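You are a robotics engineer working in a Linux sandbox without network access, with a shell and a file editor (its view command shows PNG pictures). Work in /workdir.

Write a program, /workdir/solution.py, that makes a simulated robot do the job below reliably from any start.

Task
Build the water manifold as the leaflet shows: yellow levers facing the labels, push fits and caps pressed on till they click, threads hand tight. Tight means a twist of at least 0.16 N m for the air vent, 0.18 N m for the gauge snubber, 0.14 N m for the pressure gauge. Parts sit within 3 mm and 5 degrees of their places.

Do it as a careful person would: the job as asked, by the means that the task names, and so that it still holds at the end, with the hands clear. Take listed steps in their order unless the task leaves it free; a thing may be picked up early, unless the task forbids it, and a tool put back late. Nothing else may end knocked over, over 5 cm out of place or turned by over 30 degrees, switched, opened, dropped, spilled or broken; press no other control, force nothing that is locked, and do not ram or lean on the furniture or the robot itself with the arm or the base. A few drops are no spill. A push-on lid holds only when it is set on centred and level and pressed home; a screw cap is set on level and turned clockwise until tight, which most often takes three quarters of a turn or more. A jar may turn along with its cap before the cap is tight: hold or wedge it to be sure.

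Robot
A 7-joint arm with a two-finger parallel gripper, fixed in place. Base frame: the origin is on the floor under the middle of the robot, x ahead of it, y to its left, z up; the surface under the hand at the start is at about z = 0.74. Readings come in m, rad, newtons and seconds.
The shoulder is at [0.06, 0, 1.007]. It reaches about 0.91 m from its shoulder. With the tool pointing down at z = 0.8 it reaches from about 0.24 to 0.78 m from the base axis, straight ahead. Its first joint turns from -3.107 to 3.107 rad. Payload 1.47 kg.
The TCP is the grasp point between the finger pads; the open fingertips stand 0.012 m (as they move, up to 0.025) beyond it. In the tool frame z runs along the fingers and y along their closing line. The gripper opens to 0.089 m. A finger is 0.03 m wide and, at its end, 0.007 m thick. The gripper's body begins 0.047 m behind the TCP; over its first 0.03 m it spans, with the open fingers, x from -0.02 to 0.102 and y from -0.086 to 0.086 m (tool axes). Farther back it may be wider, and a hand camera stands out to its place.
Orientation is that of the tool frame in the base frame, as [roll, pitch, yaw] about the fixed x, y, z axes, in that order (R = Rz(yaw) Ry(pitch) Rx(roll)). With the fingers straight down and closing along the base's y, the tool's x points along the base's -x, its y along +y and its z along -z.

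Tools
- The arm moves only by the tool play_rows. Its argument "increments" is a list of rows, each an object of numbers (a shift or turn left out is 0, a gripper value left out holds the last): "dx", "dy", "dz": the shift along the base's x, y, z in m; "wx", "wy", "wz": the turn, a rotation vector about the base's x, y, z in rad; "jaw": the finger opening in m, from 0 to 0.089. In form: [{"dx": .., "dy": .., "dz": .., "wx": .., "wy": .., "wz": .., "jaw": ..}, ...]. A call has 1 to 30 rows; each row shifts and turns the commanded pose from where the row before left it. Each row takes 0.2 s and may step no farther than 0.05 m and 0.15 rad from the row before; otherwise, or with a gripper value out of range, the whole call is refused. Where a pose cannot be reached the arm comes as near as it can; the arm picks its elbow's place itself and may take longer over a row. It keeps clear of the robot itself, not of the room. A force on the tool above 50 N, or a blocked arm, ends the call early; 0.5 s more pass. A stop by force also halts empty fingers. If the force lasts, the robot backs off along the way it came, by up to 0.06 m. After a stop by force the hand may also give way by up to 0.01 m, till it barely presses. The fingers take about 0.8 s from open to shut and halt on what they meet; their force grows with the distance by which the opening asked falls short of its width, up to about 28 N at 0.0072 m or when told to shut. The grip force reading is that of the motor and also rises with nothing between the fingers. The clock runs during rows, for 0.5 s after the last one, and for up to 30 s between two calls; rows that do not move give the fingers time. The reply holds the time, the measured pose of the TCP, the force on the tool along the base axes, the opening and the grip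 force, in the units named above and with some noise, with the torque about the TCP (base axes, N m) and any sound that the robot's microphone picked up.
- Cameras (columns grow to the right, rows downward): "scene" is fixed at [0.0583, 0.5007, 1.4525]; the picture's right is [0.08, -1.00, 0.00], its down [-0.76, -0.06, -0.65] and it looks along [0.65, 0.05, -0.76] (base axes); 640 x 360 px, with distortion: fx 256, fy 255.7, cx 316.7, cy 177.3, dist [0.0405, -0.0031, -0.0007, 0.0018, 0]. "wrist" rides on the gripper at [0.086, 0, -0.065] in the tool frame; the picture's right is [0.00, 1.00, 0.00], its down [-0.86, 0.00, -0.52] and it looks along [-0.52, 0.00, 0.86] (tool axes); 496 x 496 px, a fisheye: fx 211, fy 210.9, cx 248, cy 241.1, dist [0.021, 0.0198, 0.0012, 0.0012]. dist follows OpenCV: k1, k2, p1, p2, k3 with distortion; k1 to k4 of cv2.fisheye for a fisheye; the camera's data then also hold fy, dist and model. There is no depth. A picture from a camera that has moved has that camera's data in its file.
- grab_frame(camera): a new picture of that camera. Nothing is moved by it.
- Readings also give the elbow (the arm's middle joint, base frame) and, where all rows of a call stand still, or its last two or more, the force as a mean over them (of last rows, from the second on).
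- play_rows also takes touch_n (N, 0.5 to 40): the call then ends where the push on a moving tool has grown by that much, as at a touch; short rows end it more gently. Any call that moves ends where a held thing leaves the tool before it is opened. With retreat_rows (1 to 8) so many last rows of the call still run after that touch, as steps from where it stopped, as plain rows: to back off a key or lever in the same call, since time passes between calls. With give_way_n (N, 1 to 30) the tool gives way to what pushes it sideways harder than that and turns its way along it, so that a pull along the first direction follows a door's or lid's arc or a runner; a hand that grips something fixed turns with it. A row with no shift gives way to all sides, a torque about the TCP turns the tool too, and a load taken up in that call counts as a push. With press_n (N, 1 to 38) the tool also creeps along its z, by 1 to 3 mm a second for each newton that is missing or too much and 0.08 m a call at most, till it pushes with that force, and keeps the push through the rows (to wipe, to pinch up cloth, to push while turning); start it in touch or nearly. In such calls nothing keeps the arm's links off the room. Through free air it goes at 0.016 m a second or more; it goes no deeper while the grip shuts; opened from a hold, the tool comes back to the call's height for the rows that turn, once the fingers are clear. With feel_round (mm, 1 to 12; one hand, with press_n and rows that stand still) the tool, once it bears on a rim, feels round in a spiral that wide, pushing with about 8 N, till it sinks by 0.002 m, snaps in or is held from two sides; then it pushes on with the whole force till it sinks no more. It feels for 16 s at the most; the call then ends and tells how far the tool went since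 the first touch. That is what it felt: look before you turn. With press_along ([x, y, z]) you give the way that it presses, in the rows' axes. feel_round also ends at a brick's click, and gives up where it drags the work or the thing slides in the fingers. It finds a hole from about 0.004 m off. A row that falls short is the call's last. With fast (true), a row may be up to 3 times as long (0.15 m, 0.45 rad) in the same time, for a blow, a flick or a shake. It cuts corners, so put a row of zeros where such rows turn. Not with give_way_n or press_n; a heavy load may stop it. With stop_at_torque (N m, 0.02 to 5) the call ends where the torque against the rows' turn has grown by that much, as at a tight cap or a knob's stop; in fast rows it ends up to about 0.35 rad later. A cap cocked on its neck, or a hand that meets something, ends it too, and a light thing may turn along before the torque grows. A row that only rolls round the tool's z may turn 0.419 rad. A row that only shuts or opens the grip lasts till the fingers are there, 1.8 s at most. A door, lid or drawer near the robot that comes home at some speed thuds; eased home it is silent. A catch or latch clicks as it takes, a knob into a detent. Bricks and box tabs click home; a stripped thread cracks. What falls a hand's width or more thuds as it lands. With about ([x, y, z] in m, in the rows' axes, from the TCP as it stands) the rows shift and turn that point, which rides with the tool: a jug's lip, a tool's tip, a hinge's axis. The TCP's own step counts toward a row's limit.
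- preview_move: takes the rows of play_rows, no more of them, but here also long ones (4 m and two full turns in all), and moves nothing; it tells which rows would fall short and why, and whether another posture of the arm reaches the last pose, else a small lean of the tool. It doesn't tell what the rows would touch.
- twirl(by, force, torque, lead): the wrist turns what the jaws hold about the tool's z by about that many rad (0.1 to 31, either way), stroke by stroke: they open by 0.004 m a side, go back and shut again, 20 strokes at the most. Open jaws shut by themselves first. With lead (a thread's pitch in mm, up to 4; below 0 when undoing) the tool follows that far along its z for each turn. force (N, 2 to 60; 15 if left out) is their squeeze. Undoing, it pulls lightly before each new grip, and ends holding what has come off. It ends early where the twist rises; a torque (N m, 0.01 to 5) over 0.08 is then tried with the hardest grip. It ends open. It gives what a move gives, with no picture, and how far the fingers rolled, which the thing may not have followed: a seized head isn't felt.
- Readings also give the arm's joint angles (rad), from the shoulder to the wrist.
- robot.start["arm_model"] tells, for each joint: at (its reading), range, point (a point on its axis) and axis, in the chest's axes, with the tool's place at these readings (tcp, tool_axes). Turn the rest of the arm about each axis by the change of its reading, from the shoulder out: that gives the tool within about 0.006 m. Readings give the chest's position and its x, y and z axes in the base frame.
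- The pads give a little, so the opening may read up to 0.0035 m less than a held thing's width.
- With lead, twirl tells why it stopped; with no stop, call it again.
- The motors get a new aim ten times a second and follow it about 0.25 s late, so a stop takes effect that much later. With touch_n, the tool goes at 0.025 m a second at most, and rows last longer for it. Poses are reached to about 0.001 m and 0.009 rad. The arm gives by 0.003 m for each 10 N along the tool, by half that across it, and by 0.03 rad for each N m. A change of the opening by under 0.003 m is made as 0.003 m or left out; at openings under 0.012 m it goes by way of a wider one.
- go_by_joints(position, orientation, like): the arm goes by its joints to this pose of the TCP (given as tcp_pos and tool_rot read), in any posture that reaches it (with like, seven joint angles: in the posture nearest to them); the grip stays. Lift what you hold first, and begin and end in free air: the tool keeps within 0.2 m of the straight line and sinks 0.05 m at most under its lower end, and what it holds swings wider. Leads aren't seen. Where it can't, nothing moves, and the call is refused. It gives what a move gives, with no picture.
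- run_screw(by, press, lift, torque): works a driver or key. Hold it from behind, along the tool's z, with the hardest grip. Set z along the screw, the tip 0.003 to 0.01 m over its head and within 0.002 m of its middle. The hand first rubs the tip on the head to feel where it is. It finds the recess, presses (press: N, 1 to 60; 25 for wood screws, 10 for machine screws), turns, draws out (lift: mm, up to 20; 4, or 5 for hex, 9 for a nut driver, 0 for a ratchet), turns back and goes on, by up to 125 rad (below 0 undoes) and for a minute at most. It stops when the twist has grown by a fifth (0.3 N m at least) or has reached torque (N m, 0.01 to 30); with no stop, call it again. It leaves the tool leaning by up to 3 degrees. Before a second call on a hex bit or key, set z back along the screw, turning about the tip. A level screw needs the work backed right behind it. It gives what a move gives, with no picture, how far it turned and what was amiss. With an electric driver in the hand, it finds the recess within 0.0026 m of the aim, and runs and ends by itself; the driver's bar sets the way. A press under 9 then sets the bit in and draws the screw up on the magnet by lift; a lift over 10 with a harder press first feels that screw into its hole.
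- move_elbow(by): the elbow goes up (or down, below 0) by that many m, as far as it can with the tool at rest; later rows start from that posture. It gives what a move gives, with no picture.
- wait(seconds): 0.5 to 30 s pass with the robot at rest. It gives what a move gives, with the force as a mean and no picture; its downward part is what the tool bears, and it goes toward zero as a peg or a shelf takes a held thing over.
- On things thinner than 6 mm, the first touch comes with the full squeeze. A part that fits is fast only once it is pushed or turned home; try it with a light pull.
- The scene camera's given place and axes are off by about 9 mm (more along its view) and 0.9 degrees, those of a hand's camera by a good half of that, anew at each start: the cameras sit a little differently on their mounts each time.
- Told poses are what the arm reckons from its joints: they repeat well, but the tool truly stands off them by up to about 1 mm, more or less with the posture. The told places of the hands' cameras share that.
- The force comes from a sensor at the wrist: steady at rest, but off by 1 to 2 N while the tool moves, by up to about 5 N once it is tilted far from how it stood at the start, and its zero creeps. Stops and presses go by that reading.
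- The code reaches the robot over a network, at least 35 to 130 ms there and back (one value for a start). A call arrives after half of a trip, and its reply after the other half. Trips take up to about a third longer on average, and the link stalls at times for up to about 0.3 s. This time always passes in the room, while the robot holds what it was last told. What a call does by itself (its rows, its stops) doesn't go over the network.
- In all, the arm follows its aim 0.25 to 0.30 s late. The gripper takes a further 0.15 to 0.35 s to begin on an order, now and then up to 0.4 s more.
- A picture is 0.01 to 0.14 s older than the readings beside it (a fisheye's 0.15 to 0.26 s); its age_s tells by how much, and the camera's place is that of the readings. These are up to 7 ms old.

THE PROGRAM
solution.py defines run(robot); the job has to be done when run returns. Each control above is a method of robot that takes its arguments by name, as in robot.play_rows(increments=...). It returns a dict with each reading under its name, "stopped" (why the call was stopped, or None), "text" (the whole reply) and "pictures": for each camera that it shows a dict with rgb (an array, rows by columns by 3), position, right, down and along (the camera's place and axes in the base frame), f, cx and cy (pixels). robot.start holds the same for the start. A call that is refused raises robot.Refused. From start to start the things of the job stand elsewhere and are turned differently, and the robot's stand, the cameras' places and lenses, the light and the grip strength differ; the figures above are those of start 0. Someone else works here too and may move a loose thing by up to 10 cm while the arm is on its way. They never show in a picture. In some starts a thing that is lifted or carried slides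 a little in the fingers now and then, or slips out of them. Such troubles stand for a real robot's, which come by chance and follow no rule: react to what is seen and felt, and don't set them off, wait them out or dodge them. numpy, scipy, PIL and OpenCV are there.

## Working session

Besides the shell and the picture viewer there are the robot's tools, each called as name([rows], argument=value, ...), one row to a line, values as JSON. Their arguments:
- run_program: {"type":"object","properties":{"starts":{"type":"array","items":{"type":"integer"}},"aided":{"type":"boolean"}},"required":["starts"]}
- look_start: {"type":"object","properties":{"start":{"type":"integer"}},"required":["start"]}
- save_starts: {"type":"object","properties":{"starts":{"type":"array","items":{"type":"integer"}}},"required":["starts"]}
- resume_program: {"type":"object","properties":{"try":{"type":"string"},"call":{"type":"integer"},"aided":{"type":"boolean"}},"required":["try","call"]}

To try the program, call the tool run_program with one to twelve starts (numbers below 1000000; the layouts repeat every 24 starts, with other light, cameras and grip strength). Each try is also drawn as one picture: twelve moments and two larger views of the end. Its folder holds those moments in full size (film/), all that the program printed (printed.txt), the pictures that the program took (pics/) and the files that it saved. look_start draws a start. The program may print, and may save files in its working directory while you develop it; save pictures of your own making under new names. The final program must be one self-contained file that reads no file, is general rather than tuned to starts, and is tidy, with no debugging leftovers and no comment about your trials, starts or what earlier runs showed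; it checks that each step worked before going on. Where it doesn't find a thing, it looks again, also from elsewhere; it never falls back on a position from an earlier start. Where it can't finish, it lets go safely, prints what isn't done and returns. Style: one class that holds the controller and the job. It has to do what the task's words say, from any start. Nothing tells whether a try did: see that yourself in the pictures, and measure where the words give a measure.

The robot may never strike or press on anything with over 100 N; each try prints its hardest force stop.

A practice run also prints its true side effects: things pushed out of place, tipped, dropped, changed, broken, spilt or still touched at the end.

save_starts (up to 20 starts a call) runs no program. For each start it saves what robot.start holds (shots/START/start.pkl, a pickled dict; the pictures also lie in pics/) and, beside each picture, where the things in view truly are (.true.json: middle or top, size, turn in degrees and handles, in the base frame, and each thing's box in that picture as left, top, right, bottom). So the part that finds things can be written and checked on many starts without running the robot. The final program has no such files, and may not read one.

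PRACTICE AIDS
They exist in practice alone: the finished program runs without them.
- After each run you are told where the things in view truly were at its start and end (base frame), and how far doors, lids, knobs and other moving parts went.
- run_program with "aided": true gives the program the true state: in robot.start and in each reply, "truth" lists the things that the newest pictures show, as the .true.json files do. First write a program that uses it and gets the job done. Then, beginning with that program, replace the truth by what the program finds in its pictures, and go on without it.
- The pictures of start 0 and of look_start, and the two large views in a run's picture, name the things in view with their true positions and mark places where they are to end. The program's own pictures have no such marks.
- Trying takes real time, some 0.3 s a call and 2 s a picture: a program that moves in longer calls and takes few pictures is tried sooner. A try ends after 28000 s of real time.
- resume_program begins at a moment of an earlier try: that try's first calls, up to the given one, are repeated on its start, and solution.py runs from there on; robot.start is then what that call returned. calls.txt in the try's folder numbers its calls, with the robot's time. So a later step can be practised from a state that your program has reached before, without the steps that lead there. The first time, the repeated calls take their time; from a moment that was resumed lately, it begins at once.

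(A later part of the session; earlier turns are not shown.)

run_program(starts=[246,247,248,249,250,251], aided=false)

```text
start 246: the program ran to its end; ended at 1473 s after 825 calls; force stops 0; side effects: none; picture: runs/034_start246/film.png
truly, at the start (base frame, m): label bar middle [0.632, -0.234, 0.747], turned -82.0 degrees; push-fit valve middle [0.45, -0.136, 0.77], turned 63.0 degrees; red riser middle [0.549, 0.14, 0.799], turned -86.0 degrees; test cap middle [0.476, 0.153, 0.75], turned -63.0 degrees; push-fit valve middle [0.617, 0.146, 0.77], turned -160.0 degrees; red riser middle [0.555, 0.044, 0.799], turned -86.0 degrees; test cap middle [0.546, -0.101, 0.75], turned 65.0 degrees; push-fit valve middle [0.676, 0.208, 0.77], turned 95.0 degrees; blue riser middle [0.546, 0.188, 0.799], turned -86.0 degrees; test cap middle [0.489, -0.188, 0.75], turned -111.0 degrees; push-fit valve middle [0.423, 0.126, 0.77], turned -23.0 degrees; blue riser middle [0.558, -0.004, 0.799], turned -86.0 degrees; test cap middle [0.469, -0.351, 0.75], turned -161.0 degrees; push-fit valve middle [0.624, 0.011, 0.77], turned -69.0 degrees; blue riser middle [0.552, 0.092, 0.799], turned -86.0 degrees; test cap middle [0.553, -0.197, 0.75], turned -175.0 degrees
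truly, at the end (base frame, m): label bar middle [0.705, -0.075, 0.865], turned -90.0 degrees; push-fit valve middle [0.7, -0.175, 0.828], turned -90.0 degrees; red riser middle [0.705, 0.025, 0.889], turned -162.0 degrees; test cap middle [0.705, -0.025, 0.935], turned -70.0 degrees; push-fit valve middle [0.7, -0.125, 0.828], turned -90.0 degrees; red riser middle [0.705, -0.025, 0.889], turned -146.0 degrees; test cap middle [0.705, -0.125, 0.935], turned 102.0 degrees; push-fit valve middle [0.7, -0.075, 0.828], turned -89.0 degrees; blue riser middle [0.705, -0.125, 0.889], turned -94.0 degrees; test cap middle [0.705, 0.025, 0.935], turned -88.0 degrees; push-fit valve middle [0.7, 0.025, 0.828], turned -90.0 degrees; blue riser middle [0.706, -0.075, 0.889], turned -71.0 degrees; test cap middle [0.705, -0.175, 0.935], turned -87.0 degrees; push-fit valve middle [0.7, -0.025, 0.828], turned -91.0 degrees; blue riser middle [0.705, -0.175, 0.889], turned -79.0 degrees; test cap middle [0.706, -0.076, 0.935], turned -146.0 degrees
The manifold is built.

start 247: the program ran to its end; ended at 2160 s after 1043 calls; force stops 0; side effects: none; picture: runs/034_start247/film.png
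truly, at the start (base frame, m): label bar middle [0.571, 0.179, 0.747], turned -39.0 degrees; push-fit valve middle [0.313, 0.136, 0.77], turned -124.0 degrees; red riser middle [0.286, 0.367, 0.799], turned -46.0 degrees; test cap middle [0.344, 0.186, 0.75], turned 32.0 degrees; push-fit valve middle [0.446, 0.305, 0.77], turned 111.0 degrees; red riser middle [0.353, 0.299, 0.799], turned -46.0 degrees; test cap middle [0.375, 0.113, 0.75], turned -16.0 degrees; push-fit valve middle [0.477, 0.518, 0.77], turned 41.0 degrees; blue riser middle [0.252, 0.402, 0.799], turned -46.0 degrees; test cap middle [0.42, 0.362, 0.75], turned -178.0 degrees; push-fit valve middle [0.265, 0.304, 0.77], turned -118.0 degrees; blue riser middle [0.386, 0.265, 0.799], turned -46.0 degrees; test cap middle [0.447, 0.108, 0.75], turned -126.0 degrees; push-fit valve middle [0.459, 0.016, 0.77], turned 78.0 degrees; blue riser middle [0.319, 0.333, 0.799], turned -46.0 degrees; test cap middle [0.438, 0.164, 0.75], turned 155.0 degrees
truly, at the end (base frame, m): label bar middle [0.515, 0.339, 0.865], turned -45.0 degrees; push-fit valve middle [0.442, 0.407, 0.828], turned -45.0 degrees; red riser middle [0.445, 0.41, 0.889], turned -121.0 degrees; test cap middle [0.552, 0.304, 0.935], turned 76.0 degrees; push-fit valve middle [0.477, 0.372, 0.828], turned -46.0 degrees; red riser middle [0.481, 0.375, 0.889], turned -109.0 degrees; test cap middle [0.587, 0.269, 0.935], turned 45.0 degrees; push-fit valve middle [0.584, 0.266, 0.828], turned -46.0 degrees; blue riser middle [0.587, 0.269, 0.889], turned -53.0 degrees; test cap middle [0.516, 0.34, 0.935], turned -164.0 degrees; push-fit valve middle [0.513, 0.336, 0.828], turned -47.0 degrees; blue riser middle [0.552,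 0.304, 0.889], turned -23.0 degrees; test cap middle [0.445, 0.41, 0.935], turned -97.0 degrees; push-fit valve middle [0.548, 0.301, 0.828], turned -46.0 degrees; blue riser middle [0.516, 0.34, 0.889], turned -38.0 degrees; test cap middle [0.481, 0.375, 0.935], turned -168.0 degrees
Trouble with the valve: the valve isn't between the fingers.
Trouble with the valve: the valve isn't between the fingers.
The manifold is built.

start 248: the program ran to its end; ended at 1311 s after 754 calls; force stops 0; side effects: none; picture: runs/034_start248/film.png
truly, at the start (base frame, m): label bar middle [0.596, 0.204, 0.747], turned -37.0 degrees; push-fit valve middle [0.272, 0.25, 0.77], turned -134.0 degrees; red riser middle [0.309, 0.412, 0.799], turned -45.0 degrees; test cap middle [0.45, 0.179, 0.75], turned 72.0 degrees; push-fit valve middle [0.354, 0.565, 0.77], turned -17.0 degrees; red riser middle [0.377, 0.345, 0.799], turned -45.0 degrees; test cap middle [0.408, 0.225, 0.75], turned 0.0 degrees; push-fit valve middle [0.28, 0.333, 0.77], turned -4.0 degrees; blue riser middle [0.275, 0.446, 0.799], turned -45.0 degrees; test cap middle [0.465, 0.119, 0.75], turned 45.0 degrees; push-fit valve middle [0.337, 0.296, 0.77], turned 124.0 degrees; blue riser middle [0.411, 0.311, 0.799], turned -45.0 degrees; test cap middle [0.5, 0.055, 0.75], turned 42.0 degrees; push-fit valve middle [0.441, 0.551, 0.77], turned -90.0 degrees; blue riser middle [0.343, 0.378, 0.799], turned -45.0 degrees; test cap middle [0.548, 0.023, 0.75], turned 61.0 degrees
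truly, at the end (base frame, m): label bar middle [0.551, 0.374, 0.865], turned -45.0 degrees; push-fit valve middle [0.548, 0.372, 0.828], turned -45.0 degrees; red riser middle [0.481, 0.445, 0.889], turned -120.0 degrees; test cap middle [0.552, 0.374, 0.935], turned 110.0 degrees; push-fit valve middle [0.477, 0.442, 0.828], turned -44.0 degrees; red riser middle [0.516, 0.41, 0.889], turned -105.0 degrees; test cap middle [0.622, 0.303, 0.935], turned 30.0 degrees; push-fit valve middle [0.513, 0.407, 0.828], turned -45.0 degrees; blue riser middle [0.587, 0.339, 0.889], turned -52.0 degrees; test cap middle [0.516, 0.41, 0.935], turned 91.0 degrees; push-fit valve middle [0.584, 0.336, 0.828], turned -45.0 degrees; blue riser middle [0.622, 0.304, 0.889], turned -30.0 degrees; test cap middle [0.481, 0.445, 0.935], turned 80.0 degrees; push-fit valve middle [0.619, 0.301, 0.828], turned -44.0 degrees; blue riser middle [0.552, 0.375, 0.889], turned -38.0 degrees; test cap middle [0.587, 0.339, 0.935], turned 121.0 degrees
The manifold is built.

start 249: the program ran to its end; ended at 1352 s after 719 calls; force stops 0; side effects: none; picture: runs/034_start249/film.png
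truly, at the start (base frame, m): label bar middle [0.569, 0.149, 0.747], turned -43.0 degrees; push-fit valve middle [0.146, 0.344, 0.77], turned 18.0 degrees; red riser middle [0.294, 0.353, 0.799], turned -50.0 degrees; test cap middle [0.433, 0.112, 0.75], turned 47.0 degrees; push-fit valve middle [0.262, 0.258, 0.77], turned -42.0 degrees; red riser middle [0.356, 0.279, 0.799], turned -50.0 degrees; test cap middle [0.506, 0.136, 0.75], turned 138.0 degrees; push-fit valve middle [0.366, 0.379, 0.77], turned 111.0 degrees; blue riser middle [0.263, 0.39, 0.799], turned -50.0 degrees; test cap middle [0.193, 0.318, 0.75], turned 48.0 degrees; push-fit valve middle [0.432, 0.174, 0.77], turned 45.0 degrees; blue riser middle [0.387, 0.242, 0.799], turned -50.0 degrees; test cap middle [0.492, 0.087, 0.75], turned 161.0 degrees; push-fit valve middle [0.353, 0.163, 0.77], turned 23.0 degrees; blue riser middle [0.325, 0.316, 0.799], turned -50.0 degrees; test cap middle [0.392, 0.061, 0.75], turned -76.0 degrees
truly, at the end (base frame, m): label bar middle [0.516, 0.34, 0.865], turned -46.0 degrees; push-fit valve middle [0.442, 0.407, 0.828], turned -45.0 degrees; red riser middle [0.446, 0.41, 0.889], turned -122.0 degrees; test cap middle [0.446, 0.41, 0.935], turned 77.0 degrees; push-fit valve middle [0.548, 0.301, 0.828], turned -47.0 degrees; red riser middle [0.481, 0.375, 0.889], turned -102.0 degrees; test cap middle [0.516, 0.34, 0.935], turned -177.0 degrees; push-fit valve middle [0.584, 0.266, 0.828], turned -46.0 degrees; blue riser middle [0.552, 0.304, 0.889], turned -51.0 degrees; test cap middle [0.553, 0.304, 0.935], turned 55.0 degrees; push-fit valve middle [0.513, 0.336, 0.828], turned -44.0 degrees; blue riser middle [0.516, 0.34, 0.889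], turned -27.0 degrees; test cap middle [0.482, 0.375, 0.935], turned -146.0 degrees; push-fit valve middle [0.477, 0.372, 0.828], turned -45.0 degrees; blue riser middle [0.587, 0.269, 0.889], turned -43.0 degrees; test cap middle [0.588, 0.268, 0.935], turned -10.0 degrees
The manifold is built.

start 250: the program ran to its end; ended at 1452 s after 756 calls; force stops 0; side effects: none; picture: runs/034_start250/film.png
truly, at the start (base frame, m): label bar middle [0.617, 0.195, 0.747], turned -45.0 degrees; push-fit valve middle [0.209, 0.35, 0.77], turned 8.0 degrees; red riser middle [0.312, 0.404, 0.799], turned -51.0 degrees; test cap middle [0.54, 0.181, 0.75], turned -66.0 degrees; push-fit valve middle [0.49, 0.205, 0.77], turned -148.0 degrees; red riser middle [0.372, 0.33, 0.799], turned -51.0 degrees; test cap middle [0.493, 0.105, 0.75], turned -110.0 degrees; push-fit valve middle [0.41, 0.191, 0.77], turned -85.0 degrees; blue riser middle [0.281, 0.442, 0.799], turned -51.0 degrees; test cap middle [0.454, 0.357, 0.75], turned 36.0 degrees; push-fit valve middle [0.457, 0.258, 0.77], turned -69.0 degrees; blue riser middle [0.402, 0.292, 0.799], turned -51.0 degrees; test cap middle [0.556, 0.089, 0.75], turned 53.0 degrees; push-fit valve middle [0.365, 0.239, 0.77], turned 92.0 degrees; blue riser middle [0.342, 0.367, 0.799], turned -51.0 degrees; test cap middle [0.506, 0.047, 0.75], turned -36.0 degrees
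truly, at the end (base frame, m): label bar middle [0.551, 0.375, 0.865], turned -46.0 degrees; push-fit valve middle [0.513, 0.407, 0.828], turned -45.0 degrees; red riser middle [0.481, 0.445, 0.889], turned -120.0 degrees; test cap middle [0.552, 0.375, 0.935], turned -21.0 degrees; push-fit valve middle [0.548, 0.371, 0.828], turned -43.0 degrees; red riser middle [0.516, 0.41, 0.889], turned -105.0 degrees; test cap middle [0.481, 0.445, 0.935], turned -81.0 degrees; push-fit valve middle [0.478, 0.442, 0.828], turned -43.0 degrees; blue riser middle [0.622, 0.304, 0.889], turned -51.0 degrees; test cap middle [0.622, 0.305, 0.935], turned 110.0 degrees; push-fit valve middle [0.583, 0.336, 0.828], turned -46.0 degrees; blue riser middle [0.587, 0.34, 0.889], turned -29.0 degrees; test cap middle [0.587, 0.34, 0.935], turned 112.0 degrees; push-fit valve middle [0.619, 0.301, 0.828], turned -44.0 degrees; blue riser middle [0.552, 0.375, 0.889], turned -44.0 degrees; test cap middle [0.516, 0.411, 0.935], turned 16.0 degrees
The manifold is built.

start 251: the program ran to its end; ended at 1423 s after 808 calls; force stops 0; side effects: none; picture: runs/034_start251/film.png
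truly, at the start (base frame, m): label bar middle [0.551, 0.318, 0.747], turned -45.0 degrees; push-fit valve middle [0.406, 0.706, 0.77], turned -84.0 degrees; red riser middle [0.293, 0.519, 0.799], turned -51.0 degrees; test cap middle [0.386, 0.315, 0.75], turned 134.0 degrees; push-fit valve middle [0.347, 0.243, 0.77], turned 136.0 degrees; red riser middle [0.353, 0.445, 0.799], turned -51.0 degrees; test cap middle [0.511, 0.236, 0.75], turned 19.0 degrees; push-fit valve middle [0.322, 0.63, 0.77], turned 19.0 degrees; blue riser middle [0.263, 0.557, 0.799], turned -51.0 degrees; test cap middle [0.31, 0.28, 0.75], turned 8.0 degrees; push-fit valve middle [0.207, 0.465, 0.77], turned 53.0 degrees; blue riser middle [0.383, 0.407, 0.799], turned -51.0 degrees; test cap middle [0.468, 0.301, 0.75], turned 100.0 degrees; push-fit valve middle [0.26, 0.427, 0.77], turned -49.0 degrees; blue riser middle [0.323, 0.482, 0.799], turned -51.0 degrees; test cap middle [0.426, 0.202, 0.75], turned -42.0 degrees
truly, at the end (base frame, m): label bar middle [0.517, 0.482, 0.865], turned -45.0 degrees; push-fit valve middle [0.583, 0.407, 0.828], turned -45.0 degrees; red riser middle [0.446, 0.552, 0.889], turned -111.0 degrees; test cap middle [0.446, 0.553, 0.935], turned 141.0 degrees; push-fit valve middle [0.548, 0.442, 0.828], turned -46.0 degrees; red riser middle [0.481, 0.517, 0.889], turned -103.0 degrees; test cap middle [0.587, 0.411, 0.935], turned 57.0 degrees; push-fit valve middle [0.513, 0.478, 0.828], turned -45.0 degrees; blue riser middle [0.587, 0.411, 0.889], turned -60.0 degrees; test cap middle [0.552, 0.446, 0.935], turned 23.0 degrees; push-fit valve middle [0.477, 0.513, 0.828], turned -43.0 degrees; blue riser middle [0.516, 0.481, 0.889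], turned -43.0 degrees; test cap middle [0.481, 0.517, 0.935], turned 123.0 degrees; push-fit valve middle [0.442, 0.549, 0.828], turned -45.0 degrees; blue riser middle [0.551, 0.446, 0.889], turned -50.0 degrees; test cap middle [0.516, 0.481, 0.935], turned -13.0 degrees
The manifold is built.
```

```bash
cd /workdir; pkill -f "free -m"; md5sum solution.py runs/03[1-4]_*/solution.py | awk '{print $1}' | sort | uniq -c; python3 - <<'E'
import cv2,numpy as np,glob,os
ims=[]
for r in [f'033_start{k}' for k in range(240,246)]+[f'034_start{k}' for k in range(246,252)]:
    fs=sorted(glob.glob(f'runs/{r}/pics/*_wrist.png'),key=lambda f:int(os.path.basename(f).split('_')[0]))
    im=cv2.imread(fs[-1])[20:300,30:470].copy(); cv2.putText(im,r[4:],(5,20),0,0.7,(0,255,255),2); ims.append(im)
cv2.imwrite('sheet.png',np.vstack([np.hstack(ims[i:i+3]) for i in range(0,12,3)]))
E
cat runs/03[1-4]_*/printed.txt | grep Trouble | sed 's/.*: //' | sed -E 's/the (valve|air vent|label bar|test cap|gauge snubber|pressure gauge)/X/' | sort | uniq -c; grep -n -i -E "truth|open\(|pickle|imwrite|debug|TODO|start [0-9]" solution.py; grep -c "^class" solution.py; grep -n "print(" solution.py
```

```text
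     25 afdee38ee447fe0c23383dc310bea85d
     13 X isn't between the fingers.
      4 X isn't where it was.
      3 the fingers didn't get X.
      4 the hand met something on its way to X.
      3 there is no valve within grasp.
2
1997:                print(f"Trouble with the {self.seats[step].name}: {trouble}.")
2015:            print("The manifold is built.")
2017:            print(f"Stopped: {trouble}. Not done: {', '.join(seat.name for seat in self.seats[step:])}.")
```

View /workdir/sheet.png

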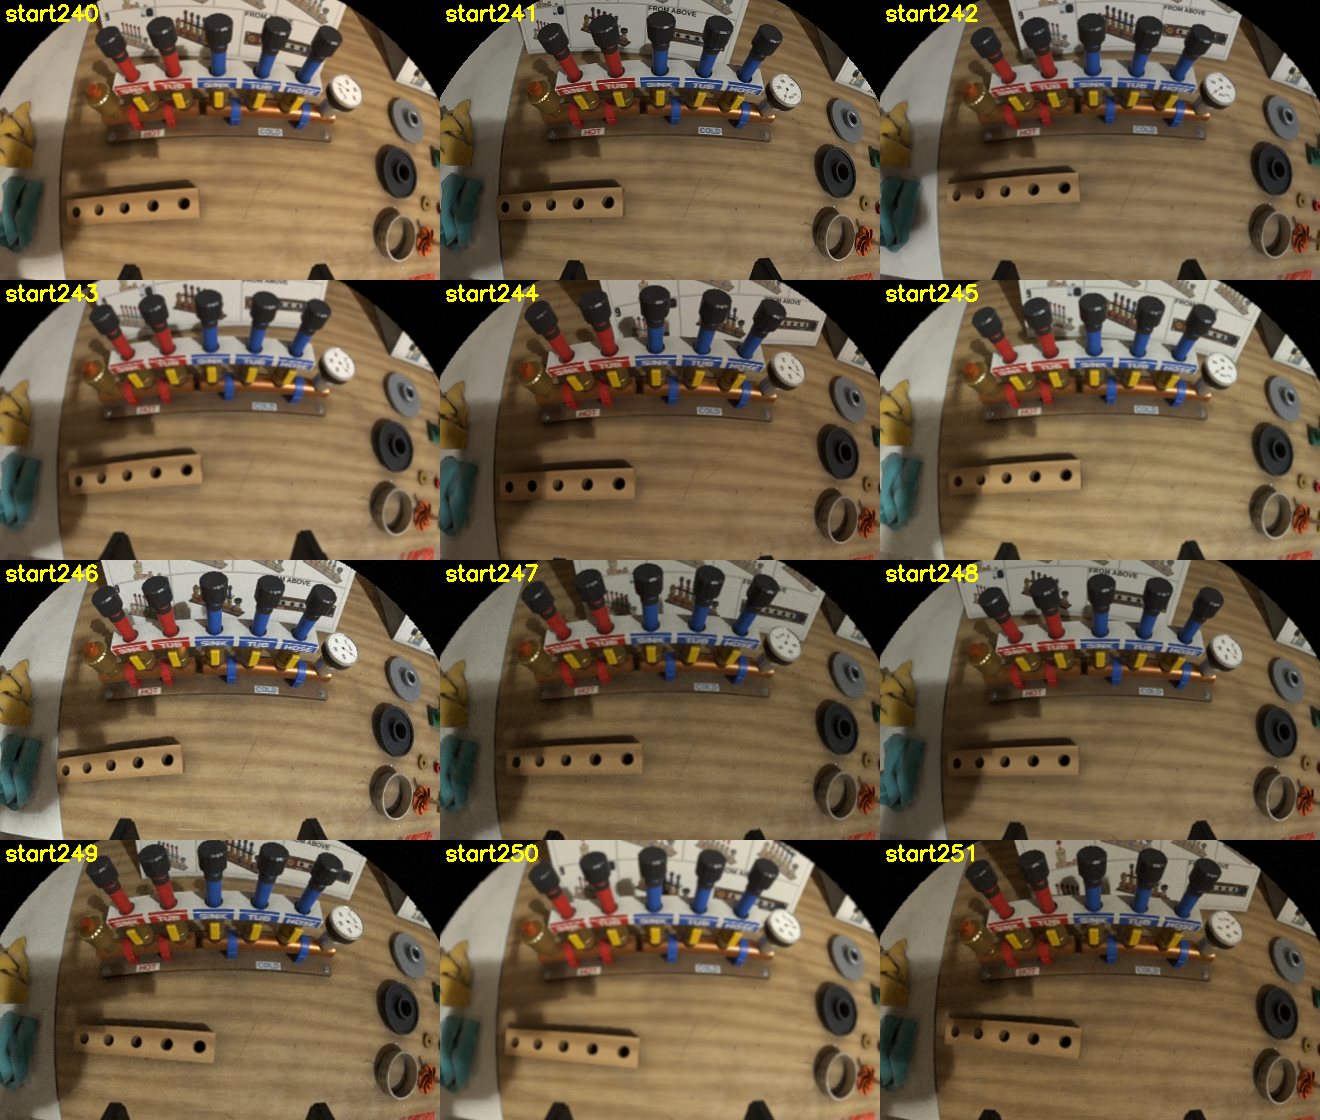

